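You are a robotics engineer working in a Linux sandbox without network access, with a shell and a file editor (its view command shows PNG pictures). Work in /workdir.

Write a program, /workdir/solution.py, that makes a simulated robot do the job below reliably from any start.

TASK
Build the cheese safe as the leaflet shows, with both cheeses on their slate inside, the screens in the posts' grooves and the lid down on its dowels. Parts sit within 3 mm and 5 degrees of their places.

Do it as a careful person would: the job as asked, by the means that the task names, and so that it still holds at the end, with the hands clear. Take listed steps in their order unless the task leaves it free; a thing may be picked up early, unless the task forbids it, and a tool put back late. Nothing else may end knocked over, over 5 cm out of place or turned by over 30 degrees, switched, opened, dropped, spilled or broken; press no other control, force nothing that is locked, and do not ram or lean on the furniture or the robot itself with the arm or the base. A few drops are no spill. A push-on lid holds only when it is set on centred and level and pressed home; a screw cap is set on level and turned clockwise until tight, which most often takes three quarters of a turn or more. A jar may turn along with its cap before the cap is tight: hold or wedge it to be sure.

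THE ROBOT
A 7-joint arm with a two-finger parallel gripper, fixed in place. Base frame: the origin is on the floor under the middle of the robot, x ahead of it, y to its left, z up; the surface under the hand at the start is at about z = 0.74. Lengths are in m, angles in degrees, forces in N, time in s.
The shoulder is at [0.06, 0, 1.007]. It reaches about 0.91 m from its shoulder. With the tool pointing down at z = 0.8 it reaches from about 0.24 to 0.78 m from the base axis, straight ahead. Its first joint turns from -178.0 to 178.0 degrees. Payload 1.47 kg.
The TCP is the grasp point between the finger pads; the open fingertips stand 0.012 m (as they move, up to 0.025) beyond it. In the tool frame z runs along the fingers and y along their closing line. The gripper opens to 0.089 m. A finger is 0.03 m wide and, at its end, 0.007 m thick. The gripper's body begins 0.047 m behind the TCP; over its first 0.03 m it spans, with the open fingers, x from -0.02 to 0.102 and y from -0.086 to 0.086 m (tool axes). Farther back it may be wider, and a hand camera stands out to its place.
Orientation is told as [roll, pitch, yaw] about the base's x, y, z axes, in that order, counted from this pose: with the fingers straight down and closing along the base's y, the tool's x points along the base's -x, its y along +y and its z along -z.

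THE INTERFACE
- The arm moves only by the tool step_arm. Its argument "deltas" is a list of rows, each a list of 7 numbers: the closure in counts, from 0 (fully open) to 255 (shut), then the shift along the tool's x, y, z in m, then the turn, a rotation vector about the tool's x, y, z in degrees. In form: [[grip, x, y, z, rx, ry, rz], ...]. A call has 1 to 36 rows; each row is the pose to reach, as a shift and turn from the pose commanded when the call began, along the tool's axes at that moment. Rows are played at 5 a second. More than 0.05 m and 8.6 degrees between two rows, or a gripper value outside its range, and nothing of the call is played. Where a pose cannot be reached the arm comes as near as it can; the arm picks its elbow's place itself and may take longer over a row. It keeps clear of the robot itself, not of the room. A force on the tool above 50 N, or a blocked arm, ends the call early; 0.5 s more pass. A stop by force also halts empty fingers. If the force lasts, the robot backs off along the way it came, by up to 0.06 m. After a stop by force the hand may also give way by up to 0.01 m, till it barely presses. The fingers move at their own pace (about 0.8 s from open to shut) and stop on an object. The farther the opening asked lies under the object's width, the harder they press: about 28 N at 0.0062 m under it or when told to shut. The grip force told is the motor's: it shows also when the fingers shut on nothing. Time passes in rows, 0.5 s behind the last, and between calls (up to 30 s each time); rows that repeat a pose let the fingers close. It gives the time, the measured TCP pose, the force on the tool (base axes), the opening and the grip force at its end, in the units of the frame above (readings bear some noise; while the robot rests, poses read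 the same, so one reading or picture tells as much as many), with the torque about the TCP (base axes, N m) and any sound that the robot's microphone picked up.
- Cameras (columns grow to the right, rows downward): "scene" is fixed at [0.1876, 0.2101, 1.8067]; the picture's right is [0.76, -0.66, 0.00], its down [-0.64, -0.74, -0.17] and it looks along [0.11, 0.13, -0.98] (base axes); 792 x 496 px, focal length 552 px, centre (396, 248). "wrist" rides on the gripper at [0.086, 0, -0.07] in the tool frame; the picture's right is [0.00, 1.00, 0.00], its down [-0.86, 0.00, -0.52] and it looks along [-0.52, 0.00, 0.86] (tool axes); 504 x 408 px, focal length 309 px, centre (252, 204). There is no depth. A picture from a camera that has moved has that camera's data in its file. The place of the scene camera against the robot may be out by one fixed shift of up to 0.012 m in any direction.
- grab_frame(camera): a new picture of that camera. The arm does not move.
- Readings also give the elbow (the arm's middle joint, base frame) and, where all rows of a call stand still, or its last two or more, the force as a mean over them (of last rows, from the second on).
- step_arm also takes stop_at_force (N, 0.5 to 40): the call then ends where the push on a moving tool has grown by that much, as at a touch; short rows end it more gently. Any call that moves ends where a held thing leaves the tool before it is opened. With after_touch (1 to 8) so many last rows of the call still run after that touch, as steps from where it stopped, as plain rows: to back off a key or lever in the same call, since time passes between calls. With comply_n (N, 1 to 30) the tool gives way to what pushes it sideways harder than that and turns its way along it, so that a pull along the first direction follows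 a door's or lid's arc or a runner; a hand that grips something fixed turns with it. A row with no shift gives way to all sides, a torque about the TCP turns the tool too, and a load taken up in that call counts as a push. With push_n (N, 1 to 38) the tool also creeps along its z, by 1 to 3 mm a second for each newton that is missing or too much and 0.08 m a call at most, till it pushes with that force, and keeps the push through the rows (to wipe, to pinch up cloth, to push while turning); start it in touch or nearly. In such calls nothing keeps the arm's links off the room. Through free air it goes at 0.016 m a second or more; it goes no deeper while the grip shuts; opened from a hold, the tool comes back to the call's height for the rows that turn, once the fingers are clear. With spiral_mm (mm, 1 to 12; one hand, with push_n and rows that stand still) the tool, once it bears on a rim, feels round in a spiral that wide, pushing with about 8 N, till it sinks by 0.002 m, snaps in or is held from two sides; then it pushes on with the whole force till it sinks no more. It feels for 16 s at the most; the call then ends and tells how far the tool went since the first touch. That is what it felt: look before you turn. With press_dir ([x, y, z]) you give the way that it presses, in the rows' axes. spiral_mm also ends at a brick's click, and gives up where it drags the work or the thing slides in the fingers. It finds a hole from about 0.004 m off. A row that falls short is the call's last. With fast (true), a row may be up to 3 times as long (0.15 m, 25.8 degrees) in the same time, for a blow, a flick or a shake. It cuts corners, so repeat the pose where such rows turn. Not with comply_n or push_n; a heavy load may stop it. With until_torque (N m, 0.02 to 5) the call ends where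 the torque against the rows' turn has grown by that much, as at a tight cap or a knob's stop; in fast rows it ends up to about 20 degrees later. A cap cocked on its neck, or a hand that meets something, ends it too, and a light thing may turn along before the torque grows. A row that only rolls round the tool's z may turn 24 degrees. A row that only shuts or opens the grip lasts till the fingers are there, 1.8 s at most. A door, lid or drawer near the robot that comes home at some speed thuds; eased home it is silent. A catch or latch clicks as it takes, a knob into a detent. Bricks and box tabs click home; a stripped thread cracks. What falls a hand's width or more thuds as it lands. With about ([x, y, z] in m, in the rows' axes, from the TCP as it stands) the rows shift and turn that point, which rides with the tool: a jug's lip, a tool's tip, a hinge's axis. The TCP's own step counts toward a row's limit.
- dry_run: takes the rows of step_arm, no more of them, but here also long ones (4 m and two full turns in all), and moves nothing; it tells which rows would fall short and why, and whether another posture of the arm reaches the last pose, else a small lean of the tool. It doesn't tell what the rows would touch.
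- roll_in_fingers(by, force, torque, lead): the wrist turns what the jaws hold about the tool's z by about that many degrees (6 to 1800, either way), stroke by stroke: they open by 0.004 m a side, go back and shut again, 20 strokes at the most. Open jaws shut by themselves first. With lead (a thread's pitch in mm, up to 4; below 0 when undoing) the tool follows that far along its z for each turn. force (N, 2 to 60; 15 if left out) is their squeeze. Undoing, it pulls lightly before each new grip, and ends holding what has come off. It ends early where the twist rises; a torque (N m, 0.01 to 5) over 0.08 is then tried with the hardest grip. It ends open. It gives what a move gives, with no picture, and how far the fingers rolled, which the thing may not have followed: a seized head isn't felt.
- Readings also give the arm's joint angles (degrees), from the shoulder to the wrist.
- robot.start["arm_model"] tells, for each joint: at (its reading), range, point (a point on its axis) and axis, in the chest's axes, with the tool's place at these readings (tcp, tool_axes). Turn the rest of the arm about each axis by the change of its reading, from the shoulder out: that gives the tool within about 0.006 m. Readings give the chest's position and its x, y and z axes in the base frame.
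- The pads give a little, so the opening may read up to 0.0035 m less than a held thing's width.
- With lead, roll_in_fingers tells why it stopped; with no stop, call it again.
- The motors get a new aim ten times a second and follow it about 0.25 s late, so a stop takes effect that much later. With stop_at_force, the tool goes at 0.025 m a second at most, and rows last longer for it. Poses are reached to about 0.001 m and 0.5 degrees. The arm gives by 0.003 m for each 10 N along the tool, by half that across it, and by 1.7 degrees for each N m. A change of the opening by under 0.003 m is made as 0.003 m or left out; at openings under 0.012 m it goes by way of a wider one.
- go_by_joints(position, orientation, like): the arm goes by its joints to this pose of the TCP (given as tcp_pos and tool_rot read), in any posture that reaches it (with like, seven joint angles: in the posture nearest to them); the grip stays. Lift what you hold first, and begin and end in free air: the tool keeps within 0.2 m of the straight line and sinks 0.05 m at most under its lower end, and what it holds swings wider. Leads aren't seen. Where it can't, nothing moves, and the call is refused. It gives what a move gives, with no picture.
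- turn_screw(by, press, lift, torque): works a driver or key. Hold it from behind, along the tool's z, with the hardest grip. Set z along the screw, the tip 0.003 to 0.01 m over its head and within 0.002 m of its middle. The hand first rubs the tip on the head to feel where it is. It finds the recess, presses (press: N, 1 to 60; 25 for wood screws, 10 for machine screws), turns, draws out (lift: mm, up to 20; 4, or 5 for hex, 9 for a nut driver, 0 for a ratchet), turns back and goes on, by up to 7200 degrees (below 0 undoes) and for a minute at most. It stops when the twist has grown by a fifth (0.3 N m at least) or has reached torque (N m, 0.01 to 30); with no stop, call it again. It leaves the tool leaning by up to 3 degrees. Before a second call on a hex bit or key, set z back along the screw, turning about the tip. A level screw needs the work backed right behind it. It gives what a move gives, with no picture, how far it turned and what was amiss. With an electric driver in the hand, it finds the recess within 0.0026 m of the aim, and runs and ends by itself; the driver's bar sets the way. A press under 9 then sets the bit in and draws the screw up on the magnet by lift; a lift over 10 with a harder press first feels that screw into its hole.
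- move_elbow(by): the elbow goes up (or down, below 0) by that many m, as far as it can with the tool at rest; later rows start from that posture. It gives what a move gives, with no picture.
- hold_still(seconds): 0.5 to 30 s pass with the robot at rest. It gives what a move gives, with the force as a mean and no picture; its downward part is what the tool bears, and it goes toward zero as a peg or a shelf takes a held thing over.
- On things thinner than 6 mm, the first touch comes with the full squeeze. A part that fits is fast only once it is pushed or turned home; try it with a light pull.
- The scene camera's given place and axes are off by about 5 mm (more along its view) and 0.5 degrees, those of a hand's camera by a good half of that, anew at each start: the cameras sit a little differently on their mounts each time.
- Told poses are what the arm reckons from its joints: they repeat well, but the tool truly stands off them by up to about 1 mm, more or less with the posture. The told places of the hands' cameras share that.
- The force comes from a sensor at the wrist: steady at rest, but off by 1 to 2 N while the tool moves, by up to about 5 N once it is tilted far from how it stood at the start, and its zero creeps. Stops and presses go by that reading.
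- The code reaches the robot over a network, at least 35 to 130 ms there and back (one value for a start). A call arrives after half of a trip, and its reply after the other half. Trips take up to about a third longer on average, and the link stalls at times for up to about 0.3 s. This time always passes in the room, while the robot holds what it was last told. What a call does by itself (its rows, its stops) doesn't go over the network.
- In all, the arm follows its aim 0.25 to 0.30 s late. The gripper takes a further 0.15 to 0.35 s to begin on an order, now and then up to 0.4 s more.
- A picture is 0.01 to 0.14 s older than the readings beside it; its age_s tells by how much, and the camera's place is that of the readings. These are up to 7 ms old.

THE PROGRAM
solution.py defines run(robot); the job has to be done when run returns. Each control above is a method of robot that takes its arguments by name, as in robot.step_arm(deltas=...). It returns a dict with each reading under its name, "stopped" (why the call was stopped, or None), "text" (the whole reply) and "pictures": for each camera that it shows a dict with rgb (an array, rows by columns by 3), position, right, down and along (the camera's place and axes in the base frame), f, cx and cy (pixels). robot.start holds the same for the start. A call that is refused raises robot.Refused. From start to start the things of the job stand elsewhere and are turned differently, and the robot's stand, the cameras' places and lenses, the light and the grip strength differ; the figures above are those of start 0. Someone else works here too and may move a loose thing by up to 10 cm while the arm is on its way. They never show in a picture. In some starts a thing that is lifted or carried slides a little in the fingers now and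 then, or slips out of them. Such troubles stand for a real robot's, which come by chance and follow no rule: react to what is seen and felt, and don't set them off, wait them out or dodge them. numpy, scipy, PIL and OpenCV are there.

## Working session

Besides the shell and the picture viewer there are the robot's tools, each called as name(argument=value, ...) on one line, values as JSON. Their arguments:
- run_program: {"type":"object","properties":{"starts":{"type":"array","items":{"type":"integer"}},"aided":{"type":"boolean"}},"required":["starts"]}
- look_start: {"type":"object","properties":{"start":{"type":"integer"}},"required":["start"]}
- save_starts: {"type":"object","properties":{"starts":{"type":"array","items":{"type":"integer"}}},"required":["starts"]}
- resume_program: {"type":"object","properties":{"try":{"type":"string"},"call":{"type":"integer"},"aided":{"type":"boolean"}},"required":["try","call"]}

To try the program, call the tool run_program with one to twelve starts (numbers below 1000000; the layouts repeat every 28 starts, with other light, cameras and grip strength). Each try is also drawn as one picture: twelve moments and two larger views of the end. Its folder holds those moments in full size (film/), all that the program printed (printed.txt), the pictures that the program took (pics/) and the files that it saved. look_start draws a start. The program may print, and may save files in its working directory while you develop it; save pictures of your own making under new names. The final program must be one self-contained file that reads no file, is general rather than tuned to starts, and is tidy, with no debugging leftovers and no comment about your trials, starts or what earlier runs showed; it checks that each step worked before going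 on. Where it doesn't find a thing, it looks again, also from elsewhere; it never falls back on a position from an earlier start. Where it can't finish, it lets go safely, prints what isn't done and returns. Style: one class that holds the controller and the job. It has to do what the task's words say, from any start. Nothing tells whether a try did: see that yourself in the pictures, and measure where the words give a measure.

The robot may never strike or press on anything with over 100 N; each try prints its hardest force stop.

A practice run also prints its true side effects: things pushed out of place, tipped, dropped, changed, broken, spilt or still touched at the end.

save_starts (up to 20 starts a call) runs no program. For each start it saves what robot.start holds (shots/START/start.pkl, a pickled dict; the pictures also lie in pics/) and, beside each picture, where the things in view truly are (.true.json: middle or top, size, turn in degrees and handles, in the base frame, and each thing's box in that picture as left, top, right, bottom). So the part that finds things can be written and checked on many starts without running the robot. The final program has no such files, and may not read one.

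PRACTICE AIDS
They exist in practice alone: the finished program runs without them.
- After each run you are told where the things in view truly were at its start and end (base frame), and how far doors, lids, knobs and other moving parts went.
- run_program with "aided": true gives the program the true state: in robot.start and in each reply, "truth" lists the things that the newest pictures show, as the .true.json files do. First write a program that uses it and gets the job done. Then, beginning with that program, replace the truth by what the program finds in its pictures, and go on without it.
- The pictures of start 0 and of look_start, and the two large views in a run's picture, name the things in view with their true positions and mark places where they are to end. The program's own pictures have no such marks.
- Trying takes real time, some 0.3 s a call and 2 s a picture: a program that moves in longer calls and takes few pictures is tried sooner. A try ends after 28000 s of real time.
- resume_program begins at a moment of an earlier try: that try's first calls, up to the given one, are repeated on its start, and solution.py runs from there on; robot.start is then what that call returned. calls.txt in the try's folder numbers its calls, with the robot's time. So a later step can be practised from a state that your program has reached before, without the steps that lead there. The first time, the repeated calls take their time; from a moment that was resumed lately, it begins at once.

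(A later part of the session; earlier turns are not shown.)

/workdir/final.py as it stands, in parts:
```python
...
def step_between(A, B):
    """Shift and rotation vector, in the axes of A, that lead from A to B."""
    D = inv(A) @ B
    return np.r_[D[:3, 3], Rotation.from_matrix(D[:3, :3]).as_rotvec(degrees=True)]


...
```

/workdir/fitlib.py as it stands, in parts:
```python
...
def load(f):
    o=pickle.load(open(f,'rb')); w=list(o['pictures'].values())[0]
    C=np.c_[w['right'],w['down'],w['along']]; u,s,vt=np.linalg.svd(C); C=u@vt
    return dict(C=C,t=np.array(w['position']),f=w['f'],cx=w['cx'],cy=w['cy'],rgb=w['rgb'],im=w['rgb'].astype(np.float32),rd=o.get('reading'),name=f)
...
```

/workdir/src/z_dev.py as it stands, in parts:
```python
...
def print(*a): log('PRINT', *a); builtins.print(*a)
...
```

```bash
cd /workdir && sed -n 420,740p src/e_job.py; cat src/z_dev.py; cat ed.py
```

```text
        if self.holding() and tilt(skew) < 1 and self.reading["opening"] > max(part.widths) + 0.004:
            self.feel(taken_at, 5)
            self.let_go(part)
            raise RuntimeError("it doesn't lie flat between the fingers")
        part.failed.pop()
        part.carrier = None
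        if not self.holding():
            raise RuntimeError("it slipped out")

    def close_on(self, part, T):
        self.in_hand, self.askew = inv(self.tool) @ T, tilt(T) > 10 or abs(T[2, 0]) > 0.02
        width = part.widths[-1 if abs(self.in_hand[1, 2]) > 0.7 else 0]
        for opening in (width + 0.0018, width - 0.0018) if part.soft else (0,):
            self.grip(opening)
        self.held = part
        if not self.holding():
            raise RuntimeError("the fingers didn't get it")

    def slide_to(self, screen, stand, grasp):
        """Lowers the held screen till it stands, and slides the loosened fingers over it to the grasp."""
        self.feel(raised(stand, -0.02) @ inv(self.in_hand), 3)
        if not self.holding():
            raise RuntimeError("it slipped out")
        self.held, screen.pose = None, stand
        self.grip(0.013)
        corners = apply(stand, screen.model.corners)
        self.follow([T @ pose(z=min(0.0, apply(inv(T), corners)[:, 2].min() + 0.035))
                     for T in line(self.aim, stand @ grasp, 0.01)])

    def bring_nearer(self, screen, upright):
        """Pinches a screen that is out of reach for the upright grasp, and stands it on a nearer wall of the rack."""
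        top = screen.pose @ pose(z=SCREEN_HEIGHT) @ pose(*-upright[:3, 3]) @ upright
        pinches = [top @ pose(roll=side * lean) @ pose(z=-0.018) for lean in range(45) for side in (1, -1)]
        pinch = next((T for T in pinches if stretch(raised(T, 0.03)) < REACH), None)
        if pinch is None:
            raise LookupError(f"the {screen.name} is out of reach")
        self.move(raised(pinch, 0.03))
        if not self.feel(pinch, 5) and distance(self.tool, pinch) > 0.003:
            raise RuntimeError("the fingers met something")
        self.close_on(screen, pinch @ pose(z=0.018) @ inv(top) @ screen.pose)
        self.move(raised(pinch, 0.03), 0.005)
        screen.carrier = None
        self.confirm(self.rack, [self.look()], shifts=np.arange(-0.028, 0.03, 0.007))
        stands = [self.rack.pose @ pose(0, y, RACK_TOP, heading(inv(self.rack.pose) @ screen.pose)) for y in RACK_WALLS]
        stand = min(stands, key=lambda T: 100 * max(0, stretch(T @ upright) - REACH + 0.004) + distance(T, screen.pose))
        if distance(stand, screen.pose) > 0.13:
            self.travel(raised(stand, 0.03) @ inv(self.in_hand))
        self.move(raised(stand, 0.012) @ inv(self.in_hand), 0.012)
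        self.slide_to(screen, stand, upright)

    def regrip(self, screen):
        """Stands a screen on an open spot of the table, to square it up and get a better hold on it.

        The camera sees a held screen edge-on, and so can't tell well how far it is turned in the fingers.
        """
        hold, spots = inv(self.in_hand), self.open_spots()

        def trouble(way):
            stand, grasp, cost = way
            cost += BLOCKED * (self.room(apply(stand, screen.model.points), screen).min() < 0.01)
            return cost + self.effort(stand @ hold, screen, SLIDE) + self.effort(stand @ grasp, screen, SLIDE)

        stand, grasp, _ = min(((spot @ pose(yaw=yaw) @ attitude, grasp, cost) for attitude, grasp, cost in screen.regrips
                               if grasp[1, 1] * hold[1, 1] > 0 and (attitude @ hold)[2, 2] < -0.3
                               for spot in spots for yaw in range(0, 360, 30)), key=trouble)
        self.travel(raised(stand, SLIDE) @ hold)
        self.sight_held()
        self.slide_to(screen, stand, grasp)
        self.close_on(screen, stand)
        if not self.askew:
            shifted = [stand @ pose(x) for x in np.arange(-0.018, 0.02, 0.002)]
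            T, share = self.match(screen, shifted, [self.look()], screen.wobble, self.tool)
            if share > 0.6:
                screen.pose, self.in_hand = T, inv(self.tool) @ T

    def open_spots(self):
        """The places within easy reach, between the things on the table, that have most room round them."""
        known = [t.pose for t in self.others(self.held)] + [part.home for part in self.parts]
        spots = np.unique([(*np.round((a + b)[:2, 3] / 0.06) * 0.03, TABLE) for a in known for b in known], axis=0)
        room = np.min([clearance(spots, t.model, at_height(t.pose, TABLE)) for t in self.others(self.held)], 0)
        far_off = np.maximum(0, abs(norm(spots[:, :2] - SHOULDER[:2], axis=1) - 0.48) - 0.1)
        return [pose(*spot) for spot in spots[np.argsort(far_off - room)[:6]]]

    def set_aside(self, part):
        """Lays down a part that can't be built in as it is held, tipping it toward the way it is best taken."""
        up = (self.in_hand @ inv(part.rests[0].attitude))[:3, 2]
        angle = min(62, np.degrees(np.arccos(np.clip(-up[2], -1, 1))))
        axis = np.cross(-up if up[0] < -0.8 else up, (0, 0, -1))
        tip = motion(np.r_[0, 0, 0, angle * axis / (norm(axis) + 1e-9)])
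        points = np.vstack([hand_points(part.opening), apply(self.in_hand, part.model.corners)])
        tip = pose(*-(tip @ self.in_hand)[:2, 3], -apply(tip, points)[:, 2].max()) @ tip
        tool = min((polar(radius(spot), azimuth(spot), TABLE, roll) @ tip
                    for spot in self.open_spots() for roll in range(-120, 121, 30)), key=lambda T: self.effort(T, part, 0.05))
        self.travel(raised(tool, SLIDE))
        self.feel(raised(tool, 0.001), 3)
        self.let_go(part)
        part.lost = True

    def route(self, start, end):
        """Places, 1 cm apart, along a short bent line that keeps away from everything but the two boards."""
        standing = self.others(self.held, self.base, self.holder)
        tree = KDTree(np.vstack([apply(t.pose, t.model.points)[:, :2] for t in standing]))

        def corners(bends):
            return np.stack(np.broadcast_arrays(start, bends[..., :2], bends[..., 2:], end), -2)

        def score(bends):
            legs = np.diff(corners(bends), axis=1)
            places = corners(bends)[:, :3, None] + legs[:, :, None] * np.linspace(0, 1, 16)[:, None]
            crowding = np.maximum(0, 0.045 - tree.query(places, distance_upper_bound=0.05)[0]).mean(-1)
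            return -(norm(legs, axis=2) * (1 + 2000 * crowding)).sum(1)

        straight = np.r_[(2 * start + end) / 3, (start + 2 * end) / 3]
        tries = straight + self.rng.normal(size=(400, 4)) * self.rng.uniform(0, 0.3, (400, 1)) * norm(end - start)
        bent = corners(evolve(score, tries, np.full(4, 0.05 * norm(end - start)), self.rng, 16))
        return np.vstack([along(a, b, 0.01) for a, b in zip(bent, bent[1:])] + [end])

    def carry_low(self, goal):
        """Takes a post to the goal just above the boards, so that it has nowhere to fall from.

        Its foot is looked at before it moves off, once past its socket, and before the base's edge.
        """
        post = self.held
        for leg in range(8):
            if not self.sight_held():
                raise RuntimeError("it isn't seen in the fingers")
            places = self.route(post.pose[:2, 3], goal[:2, 3])
            end = goal @ inv(self.in_hand)
            turn = azimuth(end) - azimuth(self.aim) - twist(end) + twist(self.aim)
            poses = [pose(*xy, goal[2, 3], heading(goal) - turn * left)
                     for xy, left in zip(places, np.linspace(1, 0, len(places)))]
            by_base = [clearance(at_height(T, TABLE)[None, :3, 3], self.base.model, self.base.pose)[0] < 0.025 for T in poses]
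            count = 4 if leg == 0 else by_base.index(True) if by_base.index(True) > 3 else len(poses)
            if self.play(self.within_reach([T @ inv(self.in_hand) for T in poses[:count]]), stop_at_force=3):
                if count >= len(poses):
                    return
        raise RuntimeError("its way is blocked")

    def put(self, part):
        """Carries the held part to its seat, lines it up by sight, seats it and lets go."""
        seat = part.seats[self.best_seat(part, inv(self.in_hand))[1]]

        def tool_at(height):
            return raised(self.base.pose @ seat, height) @ inv(self.in_hand)

        if part.name == "post" and max(tilt(self.aim), tilt(part.pose)) < 4:
            self.carry_low(raised(self.base.pose @ seat, part.entry + 0.001))
        else:
            self.travel(tool_at(part.approach))
            if not self.sight_held():
                raise RuntimeError("it isn't seen in the fingers")
            self.move(tool_at(max(part.entry, part.approach - SLIDE / 2)), 0.015)
        for _ in range(3):
            if not self.feel(tool_at(part.entry), 5):
                self.askew = True
                self.move(raised(self.aim, 0.01))
            self.sight_held()
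            if displacement(part.model, part.pose, self.reachable(tool_at(part.entry)) @ self.in_hand) < 0.001:
                break
        self.move(tool_at(part.entry), 0.01)
        if part.regrips:
            self.enter_grooves(part, tool_at)
        self.feel(tool_at(-0.0015 * part.push - 0.003), part.push)
        if part.snug and self.tool[2, 3] - tool_at(0)[2, 3] > part.slack:
            self.work_in(part, tool_at)
        if not self.holding():
            raise RuntimeError("it slipped out")
        if abs(self.tool[2, 3] - tool_at(0)[2, 3]) > 2 * part.slack:
            self.move(tool_at(part.approach), 0.01)
            raise RuntimeError("it doesn't go home")
        self.let_go(part)
        part.carrier, part.seat = self.base, seat

    def enter_grooves(self, screen, tool_at):
        """Starts a screen between its posts, gently: one that is askew would lever them over."""
        before = np.array(self.reading["wrist_torque"])
        free = not self.askew and self.feel(tool_at(POST_BODY - 0.025), 3)
        if not free or abs((self.reading["wrist_torque"] - before) @ self.tool[:3, 1]) > 0.1:
            self.askew = True
            self.move(tool_at(screen.approach), 0.01)
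            raise RuntimeError("it doesn't go squarely into the grooves")

    def work_in(self, part, tool_at):
        """The part stopped short of its seat: feels round for the way in, and presses."""
        self.sight_held()
        if self.tool[2, 3] - tool_at(0)[2, 3] > part.slack:
            down = (-self.aim[2, :3]).tolist()
            self.play([self.aim] * 2, push_n=part.push + 6, spiral_mm=3, press_dir=down)
            self.aim = self.tool
            self.feel(tool_at(-0.0015 * part.push - 0.003), part.push)

    def let_go(self, part):
        self.held = None
        self.grip(part.opening)
        self.move(backed_off(self.aim, 0.07), 0.015)

    def sits(self, part, views):
        """Whether the part, let go of, is seen in its seat."""
        target = self.base.pose @ part.seat
        spread = (0.002, 0.002, 0.002, 0.7, 0.7, 1) if part.snug else (0.002, 0.002, 0, 0, 0, 2)
        part.pose, share = self.match(part, [target], views, spread)
        part.lost = share < 0.5
        off = step_between(target, part.pose)
        part.done = not part.lost and norm(off[:3]) < (0.002 if len(views) == 1 else part.tolerance) and norm(off[3:]) < 3.5
        return part.done

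    def misplaced(self, parts):
        """Looks the work over from three sides; gives those of the parts that don't sit right."""
        views = self.look_round(self.base.pose)
        self.refind_base(views)
        return [part for part in parts if not self.sits(part, views)]

    def attempt(self, part):
        """One go at taking a part, putting it in its place and seeing it there; or at getting a better hold."""
        unsure = self.holding() and not self.sight_held()
        if not self.holding():
            self.take(part)
        hold = inv(self.in_hand)
        unfit = unsure or self.best_seat(part, hold)[0] > BLOCKED
        if part.regrips and (unfit or self.askew or tilt(hold) > 18 or abs(hold[0, 3]) > 0.012):
            self.regrip(part)
        elif unfit:
            self.set_aside(part)
        else:
            self.put(part)
            view = self.look()
            self.sight_base(part, view)
            if not self.sits(part, [view]):
                self.misplaced([part])

    def regroup(self, part):
        """After a mishap: frees the hand if the part is gone, and sees whether the base has been shifted."""
        if not self.holding():
            self.let_go(part)
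            part.lost = True
        if self.held is not self.lid:
            self.refind_base([self.overhead(radius(self.base.pose), azimuth(self.base.pose))])

    def install(self, part):
        """Tries until the part is seen in its place; tells whether it went in at the first go."""
        troubled = False
        for go in range(12):
            try:
                if troubled:
                    self.regroup(part)
                troubled = False
                self.attempt(part)
            except RuntimeError as mishap:
                print(f"{part.name}: {mishap}; trying again")
                troubled = True
            if part.done:
                return go == 0
        raise LookupError(f"the {part.name} won't go into its place")

    # ------------------------------------------------------------ the job

    def assign_seats(self):
        """Posts and screens each get a place of their own; the far ones are filled first."""
        def far_first(places):
            return sorted(places, key=lambda seats: -radius(self.base.pose @ seats[0]))
        self.posts.sort(key=lambda post: distance(post.pose, self.base.pose))
        corners = far_first([turned(*at, BOARD, 90) for at in SOCKETS])
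        ends = far_first([either_way_up(turned(x, 0, BOARD, 180, 90)) for x in (-0.085, 0.085)])
        sides = far_first([either_way_up(turned(0, y, BOARD, 180)) for y in (-0.065, 0.065)])
        for part, seats in zip(self.posts + self.screens, corners + ends + sides):
            part.seats = seats
        for part in self.parts:
            part.home = part.pose

    def review(self):
        """Puts right, in the order of building, whatever has been built in but isn't seen in its place."""
        parts = [self.lid] if self.lid.done else [part for part in self.parts if part.done]
        for _ in range(4):
            wrong = self.misplaced(parts)
            if not wrong:
                return
            self.install(wrong[0])
        raise LookupError(f"the {wrong[0].name} doesn't stay in its place")

    def build(self, step):
        """One step of the leaflet. The work is looked over at its end and after any mishap.

        A part that has passed is later taken up again only if it has clearly been shifted.
        """
        for part in step:
            if not self.install(part) or part is step[-1]:
                self.review()
        for part in step:
            part.tolerance = 0.0035

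    def stand_down(self):
        """Sets down what is still held, and takes the hand up clear of the work."""
        if self.holding():
            self.feel(raised(self.aim, -0.2), 4)
            self.let_go(self.held)
        self.travel(over_table(radius(self.aim), azimuth(self.aim)))

    def run(self):
        try:
            self.survey()
            self.assign_seats()
            for step in (self.posts, [self.slate], self.cheeses, self.screens, [self.lid]):
                self.build(step)
        except (LookupError, RuntimeError, ValueError, self.robot.Refused) as trouble:
            print(f"Stopped: {trouble}.")
        try:
            self.stand_down()
        except (RuntimeError, self.robot.Refused) as trouble:
            print(f"The hand may not be clear: {trouble}.")
        left = [part.name for part in self.parts if not part.done]
        print("Not in place: " + ", ".join(left) if left else "The cheese safe is built.")


def run(robot):
    CheeseSafeBuilder(robot).run()


# ======== development only
import builtins, pickle, time, traceback
np.set_printoptions(precision=2, suppress=True, linewidth=200)
_LOG = open('log.txt', 'w')
def log(*a): builtins.print(*a, file=_LOG, flush=True)
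def print(*a): log('PRINT', *a); builtins.print(*a)
K = CheeseSafeBuilder
NAMES = {'base': 'cheese safe base', 'post holder': 'post holder', 'screen rack': 'screen holder', 'post': 'grooved post', 'slate': 'cheese slate', 'lid': 'cheese safe lid'}
S = SimpleNamespace(n=0, truth=[], calls=0)
def _mm(d): return np.r_[d[:3] * 1000, d[3:]].round(1)
def _truth(item, T):
    c = [t for t in S.truth if t['name'] == NAMES.get(item.name, item.name)]
    if not c: return ''
    mid = apply(T, ((item.model.corners.min(0) + item.model.corners.max(0)) / 2)[None])[0]
    t = min(c, key=lambda t: norm(mid - t['centre']))
    return f"| vs truth {((mid - t['centre']) * 1000).round(1)} yaw {wrap(heading(T) - t['yaw'], 90):.1f} tilt {t['tilt']}"
def _wrap(name, after=None, before=None):
    f = getattr(K, name)
    def g(self, *a, **k):
        if before: before(self, *a, **k)
        r = f(self, *a, **k)
        if after: after(self, r, *a, **k)
        return r
    setattr(K, name, g)
def _look(self):
    o = self.robot.grab_frame(camera='wrist'); S.truth = o.get('truth', []); S.n += 1; S.calls += 1
    pic = o['pictures']['wrist']
    pickle.dump(dict(pictures={'wrist': {k: v for k, v in pic.items() if k != 'rgb'}}, truth=S.truth, corr=self.correction, held=self.held.name if self.held else None,
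                     reading={k: v for k, v in self.reading.items() if k != 'pictures'}, things=[(t.name, t.pose) for t in self.things]), open(f'L{S.n:03d}.pkl', 'wb'))
    cv2.imwrite(f'L{S.n:03d}.png', pic['rgb'][..., ::-1])
    log(f'  look {S.n} call {S.calls} t={self.reading["t"]} z={self.tool[2,3]:.3f} r={radius(self.tool):.3f} tw={twist(self.tool):.0f} tilt={tilt(self.tool):.0f} J3={self.reading["joint angles"][2]:.0f} open={self.reading["opening"]} gf={self.reading["gripper_force"]}')
    return make_view(pic, self.tool, self.reading['opening'], self.correction)
K.look = _look
def _note(self, r, reply):
    if reply is not self.robot.start: S.calls += 1
    if reply.get('sound'): log('  SOUND', reply['sound'], 't', reply['t'])
_wrap('note', _note)
def _play(self, r, poses, **k):
    if not r or k.get('push_n'):
        log('  stop', self.reading['stopped'], k, 'short', _mm(step_between(self.tool, poses[-1])), 'F', self.reading['force'], 'open', self.reading['opening'], 't', self.reading['t'], 'call', S.calls)
        if k.get('push_n') or not self.reading['stopped']: log('     ', self.reading['text'][:300].replace('\n', ' '))
_wrap('play', _play)
_wrap('match', lambda s, r, item, starts, *a, **k: log(f'    match {item.name} q={r[1]:.2f} moved', _mm(step_between(starts[0], r[0])), _truth(item, r[0])))
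_wrap('confirm', lambda s, r, item, views, *a, **k: r or log('    NOT confirmed', item.name, colour_score(item.model, item.pose[None], views)))
_wrap('discover', lambda s, r, item, *a: log('    discover', item.name, r, None if item.pose is None else (item.pose[:3, 3].round(3).tolist(), round(heading(item.pose)), round(tilt(item.pose)), _truth(item, item.pose))))
_wrap('sight_held', lambda s, r: s.held and log('    HELD', s.held.name, r, _mm(step_between(DOWN, s.in_hand))[:3], 'tilt', round(tilt(s.in_hand), 1), 'foot z', round(s.held.pose[2, 3] - TABLE, 4), 'T', s.reading['wrist_torque']))
_wrap('calibrate', lambda s, r, e: log('  correction', _mm(step_between(np.eye(4), s.correction)), 'base yaw', round(heading(s.base.pose), 1), 'label', [round(float(label_score(s.base.pose @ pose(yaw=y), e + r)), 2) for y in (0, 180)]))
_wrap('install', None, lambda s, p: log('==', p.name, 't', s.reading['t'], 'call', S.calls))
_wrap('choose_grasp', lambda s, g, p: log('  NO GRASP' if g is None else f'  grasp at {(g.grasp[:3,3]*1000).round()} tilt {tilt(g.grasp):.0f} skew {tilt(g.skew):.0f} lean {tilt(p.pose@g.grasp@g.skew):.0f} effort {s.effort(p.pose @ g.grasp @ g.skew, p, .01):.2f} seat {s.best_seat(p, g.grasp)[0]:.2f} stretch {stretch(p.pose @ g.grasp @ g.skew):.3f}'))
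_wrap('grip', lambda s, r, w: log(f'  grip {w:.4f} ->', s.reading['opening'], s.reading['gripper_force'], 'F', s.reading['force']))
_wrap('let_go', None, lambda s, p: log('  let go; in base', _mm(step_between(s.base.pose, p.pose))[:3]))
_wrap('sits', lambda s, r, p, views: log('  CHECK', len(views), p.name, r, _mm(step_between(s.base.pose @ p.seat, p.pose))))
for _n in ('bring_nearer', 'work_in', 'set_aside', 'find', 'regrip'): _wrap(_n, None, lambda s, p, *a, _n=_n: log('  >>', _n, p.name))
_wrap('unwind', lambda s, r, T: log('  unwind', np.round(S.j[:5]), '->', np.round(s.reading['joint angles'][:5])), lambda s, T: setattr(S, 'j', s.reading['joint angles']))
_wrap('enter_grooves', lambda s, r, *a: log('  ENTER', (np.array(s.reading['wrist_torque']) - S.tq) @ s.tool[:3, :3], np.array(s.reading['force']) - S.f), lambda s, *a: vars(S).update(tq=s.reading['wrist_torque'], f=s.reading['force']))
def _keep(s, p): pickle.dump(({k: v for k, v in vars(s).items() if k not in ('robot', 'reading')}, [q is p for q in s.parts].index(True)), open(f'state{S.calls}.pkl', 'wb')); log('  STATE', S.calls)
_wrap('regroup', None, _keep)
def run(robot):
    try: CheeseSafeBuilder(robot).run()
    except Exception: log(traceback.format_exc()); raise
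def _restore(robot, path):
    b = CheeseSafeBuilder(robot); old, k = pickle.load(open(path, 'rb'))
    new = {id(o): n for o, n in zip(old['things'], b.things)}
    for o, n in zip(old['things'], b.things):
        for a in ('pose', 'home', 'seats', 'seat', 'lost'):
            if hasattr(o, a): setattr(n, a, getattr(o, a))
        n.carrier = new.get(id(o.carrier))
    b.posts = [new[id(p)] for p in old['posts']]
    for a in ('correction', 'calibrated', 'closure', 'in_hand'): setattr(b, a, old[a])
    b.held = new.get(id(old['held'])); S.calls = int(path.split('state')[1][:-4])
    return b, b.parts[k]
def sub(p,a,b):
    p='/workdir/src/'+p;s=open(p).read();assert s.count(a)==1,(p,a[:60],s.count(a));open(p,'w').write(s.replace(a,b))
def between(p,a,z,b):
    p='/workdir/src/'+p;s=open(p).read();assert s.count(a)==1,(p,a[:60],s.count(a));i=s.index(a);j=s.index(z,i) if z else len(s);open(p,'w').write(s[:i]+b+s[j:])
```

```bash
cd /workdir && ls runs | tail -14; head -70 runs/045_start63/printed.txt | cut -c1-220
```

```text
044_start59
044_start61
045_start10
045_start12
045_start26
045_start42
045_start5
045_start55
045_start58
045_start59
045_start63
045_start64
045_start7
045_start9
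post: it doesn't go home; trying again
The cheese safe is built.
```

```bash
cd /workdir && for s in 63 9 58; do echo "#### $s"; awk '/^== post/{n++} n==1' runs/045_start$s/log.txt | head -60 | cut -c1-230; done
```

```text
#### 63
== post t 37.9 call 22
  grasp at [ 0.  0. 91.] tilt 0 skew 0 lean 0 effort 0.08 seat 0.05 stretch 0.424
  look 9 call 27 t=72.5 z=0.921 r=0.489 tw=-50 tilt=0 J3=9 open=0.0416 gf=0.1
    match post holder q=0.90 moved [ 0.5 -0.1  0.5  0.   0.  -0. ] | vs truth [-0.7  0.2  0.5] yaw -0.2 tilt 0
    match post q=0.88 moved [ 0.3  0.1  0.1  0.  -0.3 -0.2] | vs truth [-0.5  0.4 -0.2] yaw -0.4 tilt 0
  grip 0.0000 -> 0.0241 28.2 F [-0.2, -0.1, 0.0]
  look 10 call 32 t=79.5 z=0.870 r=0.490 tw=-50 tilt=0 J3=10 open=0.0241 gf=27.3
    match post q=0.90 moved [-0.1 -1.2  0.5  0.2  0.1 -0.2] | vs truth [-0.5  0.6  0.9] yaw -0.6 tilt 0
    match post q=0.65 moved [-0.1 -1.2 -1.9  0.2 -0.2 -0.4] | vs truth [-0.4  0.3 -5.6] yaw -0.8 tilt 0
    match base q=0.86 moved [ 0.3 -0.5  0.   0.   0.  -0.3] | vs truth [-0.4  0.6  0. ] yaw -0.5 tilt 0
    HELD post True [ -3.1  -0.1 -90.5] tilt 0.5 foot z 0.0391 T [-0.04, 0.06, -0.01]
  look 11 call 34 t=82.1 z=0.869 r=0.499 tw=-51 tilt=1 J3=8 open=0.0241 gf=28.4
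    match post q=0.91 moved [-0.4  0.2  0.1  0.   0.1 -0.1] | vs truth [-0.3 -0.1  1. ] yaw -0.5 tilt 0
    match post q=0.72 moved [-1.7  0.3  1.2  0.   1.  -0.1] | vs truth [-0.1 -0.3 -1.9] yaw -0.6 tilt 0
    match base q=0.87 moved [-0.  -0.2  0.   0.   0.  -0.1] | vs truth [-0.4  0.4  0. ] yaw -0.6 tilt 0
    HELD post True [ -2.7  -0.4 -90.4] tilt 0.5 foot z 0.0382 T [0.05, 0.03, -0.01]
  look 12 call 36 t=86.6 z=0.869 r=0.533 tw=-50 tilt=1 J3=5 open=0.0241 gf=28.1
    match post q=0.91 moved [-0.2 -0.3  0.1 -0.   0.1  0.1] | vs truth [0.3 0.2 1.1] yaw -0.1 tilt 0
    match post q=0.78 moved [-1.5 -0.3  1.2 -0.   1.1  0. ] | vs truth [ 0.5  0.  -1.8] yaw -0.2 tilt 0
    match base q=0.96 moved [0.4 0.4 0.  0.  0.  0.3] | vs truth [-0.1  0.9  0. ] yaw -0.3 tilt 0
    HELD post True [ -2.5  -0.1 -90.3] tilt 0.5 foot z 0.0383 T [-0.02, 0.0, -0.01]
  look 13 call 40 t=98.2 z=0.868 r=0.674 tw=-40 tilt=1 J3=-4 open=0.0241 gf=27.9
    match post q=0.86 moved [ 0.6 -0.4 -0.3 -0.1 -0.  -0.1] | vs truth [-0.2  1.   0.6] yaw -0.2 tilt 0
    match post q=0.71 moved [-0.8 -0.3  0.6 -0.   0.8 -0.1] | vs truth [-0.2  0.4 -2.6] yaw -0.2 tilt 0
    match base q=0.95 moved [-0.4  0.   0.   0.   0.  -0.1] | vs truth [-0.5  0.8  0. ] yaw -0.4 tilt 0
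    HELD post True [ -3.1   0.3 -90.6] tilt 0.4 foot z 0.0378 T [0.02, 0.01, -0.01]
  look 14 call 42 t=99.4 z=0.868 r=0.673 tw=-40 tilt=1 J3=-4 open=0.0241 gf=28.0
    match post q=0.92 moved [ 0.   0.1  0.  -0.  -0.   0. ] | vs truth [0.  0.9 0.3] yaw -0.1 tilt 0
    match post q=0.91 moved [ 0.   0.1  3.9 -0.  -0.1  0. ] | vs truth [0.  0.8 0.2] yaw -0.1 tilt 0
    match base q=0.94 moved [-0.   0.1  0.   0.   0.   0. ] | vs truth [-0.6  0.9  0. ] yaw -0.4 tilt 0
    HELD post True [ -3.1   0.2 -90.6] tilt 0.4 foot z 0.0376 T [-0.04, 0.0, -0.01]
  look 15 call 44 t=100.6 z=0.868 r=0.673 tw=-40 tilt=1 J3=-4 open=0.0241 gf=27.9
    match post q=0.87 moved [-0.   0.   0.1 -0.  -0.   0.1] | vs truth [-0.   1.   0.3] yaw -0.1 tilt 0
    match post q=0.72 moved [-1.3  0.1  1.3  0.   1.   0.1] | vs truth [-0.   0.7 -2.5] yaw -0.1 tilt 0
    match base q=0.96 moved [-0. -0.  0.  0.  0.  0.] | vs truth [-0.6  0.9  0. ] yaw -0.4 tilt 0
    HELD post True [ -3.1   0.2 -90.5] tilt 0.4 foot z 0.0375 T [-0.06, 0.01, -0.01]
  stop stopped in row 3: the force on the tool changed by as much as was asked; the commanded pose now lies on the row's line, as far along as the tool got {'stop_at_force': 8} short [ 0.4 -3.3 27.5 -0.  -0.3  0.3] F [-0.3, -0.1, 
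  >> work_in post
  look 16 call 47 t=103.3 z=0.863 r=0.673 tw=-40 tilt=1 J3=-3 open=0.0241 gf=28.7
    match post q=0.88 moved [-1.2 -0.   0.3 -0.   0.8 -0. ] | vs truth [0.1 1.  0.6] yaw -0.1 tilt 1
    match post q=0.90 moved [-1.2 -0.   4.2 -0.   0.8 -0. ] | vs truth [0.1 1.  0.5] yaw -0.1 tilt 1
    match base q=0.94 moved [-0.  -0.2  0.   0.   0.   0. ] | vs truth [-0.6  0.6  0. ] yaw -0.3 tilt 0
    HELD post True [ -1.9   0.2 -90.2] tilt 1.1 foot z 0.0328 T [-0.01, 0.06, -0.01]
  stop None {'push_n': 14, 'spiral_mm': 3, 'press_dir': [-0.008726535498373935, -0.005235764461960768, 0.9999482158335471]} short [-2.2  1.8 -2.8  0.8  0.2  0.6] F [2.2, -1.0, 6.5] open 0.0241 t 120.9 call 48
      t: 120.9 tcp_pos: [0.4468, 0.5517, 0.8602] tool_rot: [1.1, 0.3, -84.5] force: [2.2, -1.0, 6.5] mean force: [-0.34, -0.27, 7.07] wrist_torque: [-0.14, -0.2, 0.01] opening: 0.0241 gripper_force: 27.3 joint angles: [56.2, 46.6,
  stop stopped in row 2: the force on the tool changed by as much as was asked; the commanded pose now lies on the row's line, as far along as the tool got {'stop_at_force': 8} short [-3.9 -2.5 23.7  0.6 -0.4 -0. ] F [-0.2, 0.2, -
PRINT post: it doesn't go home; trying again
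  STATE 50
  look 17 call 52 t=127.6 z=1.110 r=0.531 tw=0 tilt=28 J3=2 open=0.0241 gf=28.0
    match base q=0.98 moved [ 1.8  0.1  0.   0.   0.  -0.4] | vs truth [0.2 0.9 0. ] yaw 0.3 tilt 0
  look 18 call 53 t=127.6 z=1.110 r=0.531 tw=0 tilt=28 J3=2 open=0.0241 gf=28.0
    match post q=0.50 moved [-0.8 -0.5 -0.  -0.3  0.6 -0. ] | vs truth [ 1.2  2.6 -1.3] yaw 0.4 tilt 18
    match post q=0.47 moved [-1.  -0.6 -3.5 -0.3 -0.2  0. ] | vs truth [ 1.8  3.2 -8.9] yaw 0.5 tilt 18
    match post q=0.91 moved [ 34.6  -0.8  14.   -0.6 -27.1   0.1] | vs truth [-0.1  0.4  1. ] yaw 0.4 tilt 18
    match base q=0.98 moved [-0.1  0.1  0.   0.   0.  -0. ] | vs truth [0.1 1.  0. ] yaw 0.3 tilt 0
    HELD post True [  8.3   1.1 -86. ] tilt 9.9 foot z 0.2902 T [0.01, 0.01, -0.01]
  look 19 call 56 t=133.8 z=0.901 r=0.670 tw=-39 tilt=10 J3=-2 open=0.0241 gf=28.1
    match post q=0.84 moved [ 0.4  0.8 -2.   0.2  0.  -0. ] | vs truth [-0.6  1.5  1.1] yaw 0.1 tilt 0
    match post q=0.85 moved [ 0.3  0.8  1.5  0.2 -0.2  0. ] | vs truth [-0.6  1.1  0.6] yaw 0.2 tilt 0
    match base q=0.97 moved [-0.4 -0.2  0.   0.   0.  -0. ] | vs truth [-0.4  0.8  0. ] yaw 0.2 tilt 0
#### 9
== post t 45.2 call 23
  grasp at [ 0.  0. 91.] tilt 0 skew 0 lean 0 effort 0.10 seat 0.03 stretch 0.448
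  look 9 call 26 t=79.9 z=0.921 r=0.515 tw=-58 tilt=0 J3=23 open=0.0422 gf=0.2
    match post holder q=0.80 moved [-0.   0.6  0.3  0.   0.   0.3] | vs truth [-1.   0.   0.3] yaw -0.1 tilt 0
    match post q=0.78 moved [ 0.3 -0.3 -0.  -0.2 -0.  -0.2] | vs truth [-1.2 -0.5 -0.3] yaw -0.2 tilt 0
  grip 0.0000 -> 0.0241 28.0 F [0.1, -0.1, 0.2]
  look 10 call 31 t=87.3 z=0.869 r=0.515 tw=-58 tilt=0 J3=20 open=0.0241 gf=27.7
    match post q=0.72 moved [ 0.3  0.   0.1 -0.1  0.   0.1] | vs truth [-1.  -0.3  0.2] yaw -0.2 tilt 0
    match post q=0.60 moved [ 0.3  0.1 -2.2 -0.   0.1 -0.1] | vs truth [-1.  -0.4 -6.1] yaw -0.3 tilt 0
    match base q=0.87 moved [0.1 0.3 0.  0.  0.  0. ] | vs truth [-1.   0.4  0. ] yaw 0.6 tilt 0
    HELD post True [  0.2   0.4 -90.5] tilt 0.2 foot z 0.0385 T [-0.04, -0.05, 0.0]
  look 11 call 33 t=89.8 z=0.869 r=0.521 tw=-47 tilt=0 J3=17 open=0.0241 gf=27.9
    match post q=0.92 moved [-0.4  0.1 -0.1 -0.   0.2  0. ] | vs truth [-0.7 -0.2  0. ] yaw -0.2 tilt 0
    match post q=0.90 moved [-0.4  0.1  3.7 -0.   0.3  0. ] | vs truth [-0.7 -0.3 -0.1] yaw -0.2 tilt 0
    match base q=0.88 moved [0.5 0.1 0.  0.  0.  0. ] | vs truth [-0.7  0.   0. ] yaw 0.6 tilt 0
    HELD post True [ -0.3   0.5 -90.6] tilt 0.4 foot z 0.0383 T [0.05, 0.01, 0.01]
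  look 12 call 35 t=94.2 z=0.869 r=0.544 tw=-14 tilt=0 J3=9 open=0.0241 gf=28.1
    match post q=0.87 moved [-0.4 -0.2 -0.1 -0.   0.1  0.1] | vs truth [-0.7  0.  -0.5] yaw 0.1 tilt 0
    match post q=0.75 moved [ 0.7 -0.2  1.5  0.  -0.8 -0. ] | vs truth [-0.8 -0.2 -2.9] yaw -0.0 tilt 0
    match base q=0.91 moved [-0.2  0.2  0.   0.   0.   0. ] | vs truth [-0.7  0.3  0. ] yaw 0.6 tilt 0
    HELD post True [ -0.7   0.3 -90.8] tilt 0.4 foot z 0.0377 T [-0.01, -0.01, 0.0]
  look 13 call 38 t=99.9 z=0.868 r=0.582 tw=29 tilt=0 J3=-3 open=0.0241 gf=27.8
    match post q=0.73 moved [-0.2 -0.3 -0.  -0.1  0.1  0.1] | vs truth [-1.2 -0.1  0.2] yaw 0.6 tilt 0
    match post q=0.73 moved [-0.2 -0.3  3.8 -0.1  0.2  0.1] | vs truth [-1.3 -0.1  0. ] yaw 0.6 tilt 0
    match base q=0.91 moved [ 0.1 -0.1  0.   0.   0.  -0.1] | vs truth [-0.7  0.2  0. ] yaw 0.6 tilt 0
    HELD post True [ -0.9   0.  -90.8] tilt 0.6 foot z 0.0374 T [0.0, -0.02, 0.0]
  stop stopped in row 3: the force on the tool changed by as much as was asked; the commanded pose now lies on the row's line, as far along as the tool got {'stop_at_force': 8} short [-0.3 -0.2 23.1 -0.  -0.1  0. ] F [0.1, -0.7, -
  >> work_in post
  look 14 call 41 t=102.8 z=0.859 r=0.582 tw=29 tilt=1 J3=-3 open=0.0241 gf=28.2
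    match post q=0.77 moved [0.5 0.2 0.6 0.2 0.  0. ] | vs truth [-0.8 -0.7 -0.6] yaw 0.7 tilt 0
    match post q=0.63 moved [ 1.9  0.2  1.7  0.1 -0.5 -0. ] | vs truth [-1.6 -1.1 -3.5] yaw 0.6 tilt 0
    match base q=0.89 moved [ 0.  -0.   0.   0.   0.   0.1] | vs truth [-0.7  0.1  0. ] yaw 0.7 tilt 0
    HELD post True [ -0.5   0.2 -90.2] tilt 0.6 foot z 0.0287 T [0.08, 0.02, -0.01]
  stop None {'push_n': 14, 'spiral_mm': 3, 'press_dir': [0.008726535498373936, -0.0017452619091421202, 0.9999604000354533]} short [  0.7   0.9 -10.    0.2  -0.6  -1. ] F [3.0, -2.0, 9.6] open 0.0241 t 120.9 call 42
      t: 120.9 tcp_pos: [0.3564, 0.5011, 0.8489] tool_rot: [0.3, 0.1, -150.9] force: [3.0, -2.0, 9.6] mean force: [0.07, -0.45, 7.18] wrist_torque: [-0.08, -0.14, 0.1] opening: 0.0241 gripper_force: 27.8 joint angles: [60.9, 28.6,
  stop stopped in row 2: the force on the tool changed by as much as was asked; the commanded pose now lies on the row's line, as far along as the tool got {'stop_at_force': 8} short [-0.4  1.1 13.6  0.2 -0.4 -0.6] F [-0.4, -0.4, 
  let go; in base [-85.8  66.   18.6]
  grip 0.0420 -> 0.0419 0.0 F [-0.2, -0.1, -0.1]
  look 15 call 46 t=125.1 z=0.919 r=0.584 tw=30 tilt=0 J3=-1 open=0.0419 gf=0.1
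    match base q=0.92 moved [-1.3  0.4  0.   0.   0.  -0.2] | vs truth [-1.   0.4  0. ] yaw 0.5 tilt 0
    match post q=0.81 moved [ 0.   0.4 -1.4 -0.   0.4 -0.9] | vs truth [-1.2  0.1 -1.6] yaw -0.4 tilt 0
  CHECK 1 post True [ 0.   0.4 -1.4 -0.   0.4 -0.9]
#### 58
== post t 36.0 call 22
  grasp at [ 0.  0. 91.] tilt 0 skew 0 lean 0 effort 0.47 seat 0.00 stretch 0.387
  look 9 call 25 t=62.5 z=0.921 r=0.452 tw=123 tilt=0 J3=13 open=0.042 gf=0.0
    match post holder q=0.90 moved [ 0.1 -0.3  0.7  0.   0.  -0. ] | vs truth [0.5 0.1 0.7] yaw -0.3 tilt 0
    match post q=0.88 moved [ 0.2 -0.   0.  -0.  -0.1 -0.1] | vs truth [-0.   0.6 -0.2] yaw -0.4 tilt 0
  grip 0.0000 -> 0.024 27.8 F [-0.3, 0.0, -0.2]
  look 10 call 30 t=69.6 z=0.869 r=0.452 tw=123 tilt=0 J3=14 open=0.024 gf=28.5
    match post q=0.93 moved [-1.1  0.4  0.5  0.1  0.4  0. ] | vs truth [-0.1 -0.   0. ] yaw -0.3 tilt 0
    match post q=0.75 moved [ 0.1  0.4  2.   0.1 -0.5 -0.1] | vs truth [-0.3  0.2 -2.5] yaw -0.4 tilt 0
    match base q=0.85 moved [ 0.   1.1  0.   0.   0.  -0.5] | vs truth [ 0.9 -0.3  0. ] yaw -0.1 tilt 0
    HELD post True [ -1.2   0.6 -90.4] tilt 0.6 foot z 0.0383 T [0.03, -0.08, -0.01]
  look 11 call 32 t=72.2 z=0.868 r=0.461 tw=110 tilt=1 J3=12 open=0.024 gf=28.1
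    match post q=0.89 moved [ 0.4 -0.   0.   0.1 -0.2 -0. ] | vs truth [0.2 0.1 0.7] yaw -0.7 tilt 0
    match post q=0.74 moved [ 1.6 -0.1  1.4  0.  -1.  -0. ] | vs truth [-0.1  0.5 -2. ] yaw -0.6 tilt 0
    match base q=0.93 moved [ 0.4 -0.8  0.   0.   0.   0.4] | vs truth [ 0. -0.  0.] yaw 0.3 tilt 0
    HELD post True [ -0.8   0.6 -90.4] tilt 0.4 foot z 0.0379 T [-0.05, -0.11, -0.01]
  look 12 call 34 t=75.3 z=0.869 r=0.478 tw=89 tilt=0 J3=11 open=0.024 gf=27.7
    match post q=0.90 moved [-0.1 -0.4  0.3 -0.  -0.1 -0. ] | vs truth [-0.   0.2  0.3] yaw -0.1 tilt 0
    match post q=0.75 moved [ 1.2 -0.4  1.6 -0.  -0.7  0. ] | vs truth [-0.5  0.5 -2.4] yaw -0.0 tilt 0
    match base q=0.96 moved [-0.3  0.1  0.   0.   0.  -0. ] | vs truth [0.3 0.1 0. ] yaw 0.3 tilt 0
    HELD post True [ -0.9   0.2 -90.1] tilt 0.3 foot z 0.0386 T [-0.06, -0.09, 0.0]
  look 13 call 38 t=87.0 z=0.868 r=0.602 tw=-7 tilt=0 J3=11 open=0.024 gf=27.8
    match post q=0.91 moved [-0.3  0.2 -0.   0.  -0.   0.1] | vs truth [0.7 0.3 0.1] yaw -0.6 tilt 0
    match post q=0.73 moved [ 1.   0.1  1.1 -0.  -0.8 -0. ] | vs truth [ 0.2 -0.1 -2.8] yaw -0.7 tilt 0
    match base q=0.86 moved [-0.1 -0.3  0.   0.   0.   0. ] | vs truth [0.2 0.4 0. ] yaw 0.3 tilt 0
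    HELD post True [ -1.2   0.4 -90.1] tilt 0.3 foot z 0.0374 T [-0.02, -0.02, 0.0]
  look 14 call 40 t=88.4 z=0.867 r=0.601 tw=-6 tilt=0 J3=11 open=0.024 gf=27.3
    match post q=0.90 moved [ 0.2  0.1  0.2  0.  -0.   0.1] | vs truth [0.4 0.  0.2] yaw -0.5 tilt 0
    match post q=0.73 moved [ 1.4  0.   1.4 -0.  -0.8  0. ] | vs truth [ 0.  -0.3 -2.6] yaw -0.6 tilt 0
    match base q=0.97 moved [ 0.1 -0.3  0.   0.   0.   0. ] | vs truth [-0.1  0.6  0. ] yaw 0.3 tilt 0
    HELD post True [ -1.    0.5 -90. ] tilt 0.3 foot z 0.0374 T [0.0, -0.06, -0.01]
  stop stopped in row 3: the force on the tool changed by as much as was asked; the commanded pose now lies on the row's line, as far along as the tool got {'stop_at_force': 8} short [ 0.3 -0.5 22.2  0.1 -0.3 -0. ] F [0.2, -0.3, 0
  >> work_in post
  look 15 call 43 t=91.5 z=0.857 r=0.601 tw=-6 tilt=0 J3=11 open=0.024 gf=27.7
    match post q=0.72 moved [-0.1 -0.2  0.9 -0.1  0.2 -0.1] | vs truth [-0.3 -0.5  7.9] yaw 0.2 tilt 0
    match post q=0.92 moved [-0.3 -0.2 -2.8 -0.  -0.3  0.1] | vs truth [ 0.3 -0.1  0.2] yaw 0.4 tilt 0
    match base q=0.81 moved [ 0.1  0.2  0.   0.   0.  -0. ] | vs truth [-0.   0.4  0. ] yaw 0.3 tilt 0
    HELD post True [ -1.4   0.3 -96.8] tilt 0.0 foot z 0.0204 T [0.03, -0.05, 0.01]
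  let go; in base [-85.5  65.2  20.4]
  grip 0.0420 -> 0.042 0.1 F [-0.2, -0.1, 0.3]
  look 16 call 46 t=95.0 z=0.927 r=0.601 tw=-6 tilt=0 J3=12 open=0.042 gf=0.0
    match base q=0.97 moved [-0.2 -0.2  0.   0.   0.   0. ] | vs truth [-0.   0.6  0. ] yaw 0.4 tilt 0
    match post q=0.79 moved [-0.1  0.  -0.1 -0.2  0.2 -0. ] | vs truth [ 0.8 -0.2 -0.4] yaw 0.3 tilt 0
  CHECK 1 post True [-0.1  0.  -0.1 -0.2  0.2 -0. ]
```

```bash
cd /workdir && sed -n 28,50p runs/045_start63/calls.txt | cut -c1-400; python - <<'E'
import pickle,numpy as np
exec(open('final.py').read())
np.set_printoptions(precision=2,suppress=True,linewidth=200)
for n in range(9,21):
    d=pickle.load(open(f'runs/045_start63/L{n:03d}.pkl','rb'))
    r=d['reading']; base=d['things'][0][1]
    posts=[p for nme,p in d['things'] if nme=='post']
    p=max(posts,key=lambda p:p[2,3])
    print(n,r['tcp_pos'],r['tool_rot'],r['joint angles'],(step_between(base,p)[:3]*1000))
print(r['text'])
E
```

```text
28 73.7 s step_arm
29 76.5 s step_arm
30 78.2 s step_arm
31 79.5 s step_arm
32 79.6 s grab_frame
33 82.1 s step_arm
34 82.2 s grab_frame
35 86.6 s step_arm
36 86.6 s grab_frame
37 95.2 s step_arm
38 97.4 s step_arm
39 98.2 s step_arm
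40 98.3 s grab_frame
41 99.4 s step_arm
42 99.5 s grab_frame
43 100.6 s step_arm
44 100.7 s grab_frame
45 102.0 s step_arm
46 103.3 s step_arm
47 103.4 s grab_frame
48 120.9 s step_arm
49 122.2 s step_arm
50 124.0 s step_arm
9 [0.1131, 0.4862, 0.9215] [0.1, 0.0, -46.0] [74.9, 6.4, 9.2, 117.2, -1.3, 56.4, -49.3] [-255.02   27.13   20.  ]
10 [0.1125, 0.4868, 0.8696] [0.2, 0.4, -46.5] [74.1, 10.6, 10.0, 121.2, -2.3, 48.0, -48.1] [-255.71   27.98   38.61]
11 [0.1482, 0.4914, 0.8686] [0.7, 0.0, -49.4] [71.9, 12.1, 8.4, 119.3, -2.9, 48.1, -48.5] [-217.96   29.84   38.12]
12 [0.2284, 0.5053, 0.8686] [0.5, 0.5, -58.1] [66.6, 17.7, 5.3, 111.5, -2.0, 50.2, -49.0] [-137.16   37.71   38.23]
13 [0.4483, 0.5503, 0.8684] [0.3, 0.5, -85.1] [56.9, 46.5, -3.5, 65.6, 2.9, 67.4, -41.5] [87.08 64.84 38.11]
14 [0.4486, 0.5492, 0.8681] [0.3, 0.5, -85.1] [56.8, 46.3, -3.5, 66.0, 2.9, 67.2, -41.6] [88.04 64.39 37.53]
15 [0.4486, 0.5493, 0.868] [0.3, 0.5, -85.1] [56.8, 46.3, -3.5, 65.9, 2.9, 67.2, -41.6] [88.01 64.46 37.45]
16 [0.4487, 0.5497, 0.863] [0.3, 0.5, -85.1] [56.7, 46.7, -3.3, 66.1, 2.8, 66.7, -41.5] [88.14 64.85 32.55]
17 [0.3441, 0.4481, 1.11] [0.0, 28.1, -122.6] [55.6, -10.9, 1.9, 115.7, 0.3, 47.1, 0.0] [  1.96   3.45 291.37]
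18 [0.3441, 0.4481, 1.11] [0.0, 28.1, -122.6] [55.6, -10.9, 1.9, 115.7, 0.3, 47.1, 0.0] [  0.16   3.33 291.37]
19 [0.4479, 0.5464, 0.9015] [-0.3, 10.0, -86.0] [53.7, 37.4, -1.6, 77.2, 9.2, 58.4, -45.9] [85.04 65.02 75.32]
20 [0.4481, 0.5456, 0.865] [-0.4, 10.0, -86.0] [53.4, 39.4, -1.1, 80.0, 9.3, 53.6, -46.5] [84.59 64.86 36.86]
t: 136.8
tcp_pos: [0.4481, 0.5456, 0.865]
tool_rot: [-0.4, 10.0, -86.0]
force: [0.1, 0.0, -0.5]
wrist_torque: [0.01, 0.01, -0.01]
opening: 0.0241
gripper_force: 28.3
joint angles: [53.4, 39.4, -1.1, 80.0, 9.3, 53.6, -46.5]
elbow: [0.196, 0.1812, 1.2]
joints allow a turn about the tool's z of: [240.0, -150.0]
chest position: [0.0002, -0.0002, 1.0072]
chest axes: [[1.0, 0.0, 0.0], [0.0, 1.0, 0.0], [0.0, 0.0, 1.0]]
```

```bash
cd /workdir && cat w5.py; grep -n "discover round\|discover square" runs/04[2-5]_*/log.txt | grep -v "tilt 0')" | cut -c1-220
```

```text
from w1 import *
C=[('028_start13',38),('025_start3',56),('025_start23',61),('027_start40',70),('029_start15',76),('029_start15',122),('029_start40',111),('029_start40',140),('029_start40',145)]
if len(sys.argv)>1: C=[(a.split(':')[0],int(a.split(':')[1])) for a in sys.argv[1:]]
for r,n in C:
    d='runs/'+r
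    name,ns=min(cases(d),key=lambda c:abs(c[1][0]-n))
    b,it,vs=setup(d,name,ns);t0=time.time()
    b.things=[t for t in b.things if t is it or t.pose[2,3]<0.89]
    ok=b.discover(it,vs,it.pose);e,t=err(b,it,it.pose,vs);print(r,name,ns,ok,e,'tilt',round(tilt(it.pose)),t['tilt'],f'{time.time()-t0:.0f}s');t0=time.time()
    b.aim=b.tool=vs[-1].tool
    try:
        c=b.choose_grasp(it)
        if not c: raise LookupError('no grasp')
        g,k=c.grasp,c.skew;T=it.pose@g@k
        print('   grasp',(g[:3,3]*1000).round(),f'tilt {tilt(g):.0f} skew {tilt(k):.0f} lean {tilt(T):.0f} effort {b.effort(T,it,.01):.1f} room {b.room(apply(T,hand_points(it.opening)),it).min()*1000:.1f} back {b.room(apply(backed_off(T,.07),hand_points(it.opening)),it).min()*1000:.1f} seat {b.best_seat(it,g)[0]:.1f}',b.stands_too_far(it),f'{time.time()-t0:.0f}s')
    except LookupError as e: print('  ',e,f'{time.time()-t0:.0f}s')
runs/042_start64/log.txt:29:    discover square cheese True ([0.443, -0.253, 0.74], -104, 0, '')
runs/045_start10/log.txt:246:    discover round cheese True ([0.383, 0.083, 0.756], -153, 53, '| vs truth [-0.5 -0.4  0.8] yaw -1.0 tilt 53')
runs/045_start64/log.txt:29:    discover square cheese True ([0.443, -0.254, 0.74], 168, 0, '')
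runs/045_start7/log.txt:278:    discover round cheese True ([0.42, 0.285, 0.754], 39, 40, '| vs truth [-0.6 -0.1  0.8] yaw -44.8 tilt 52')
runs/045_start7/log.txt:312:    discover round cheese True ([0.419, 0.287, 0.752], -18, 34, '| vs truth [-0.7 -0.1  0.4] yaw -12.0 tilt 52')
runs/045_start7/log.txt:346:    discover round cheese True ([0.423, 0.308, 0.772], -99, 64, '| vs truth [-1.1 -0.8  0.1] yaw -2.8 tilt 52')
runs/045_start7/log.txt:381:    discover round cheese True ([0.42, 0.285, 0.754], 41, 39, '| vs truth [-0.6 -0.1  0.7] yaw -42.9 tilt 52')
runs/045_start7/log.txt:415:    discover round cheese True ([0.42, 0.285, 0.753], 50, 40, '| vs truth [-0.6  0.   0.4] yaw -33.6 tilt 52')
runs/045_start7/log.txt:438:    discover round cheese True ([0.42, 0.282, 0.759], 85, 64, '| vs truth [-0.8  0.5  0.7] yaw 1.1 tilt 52')
```

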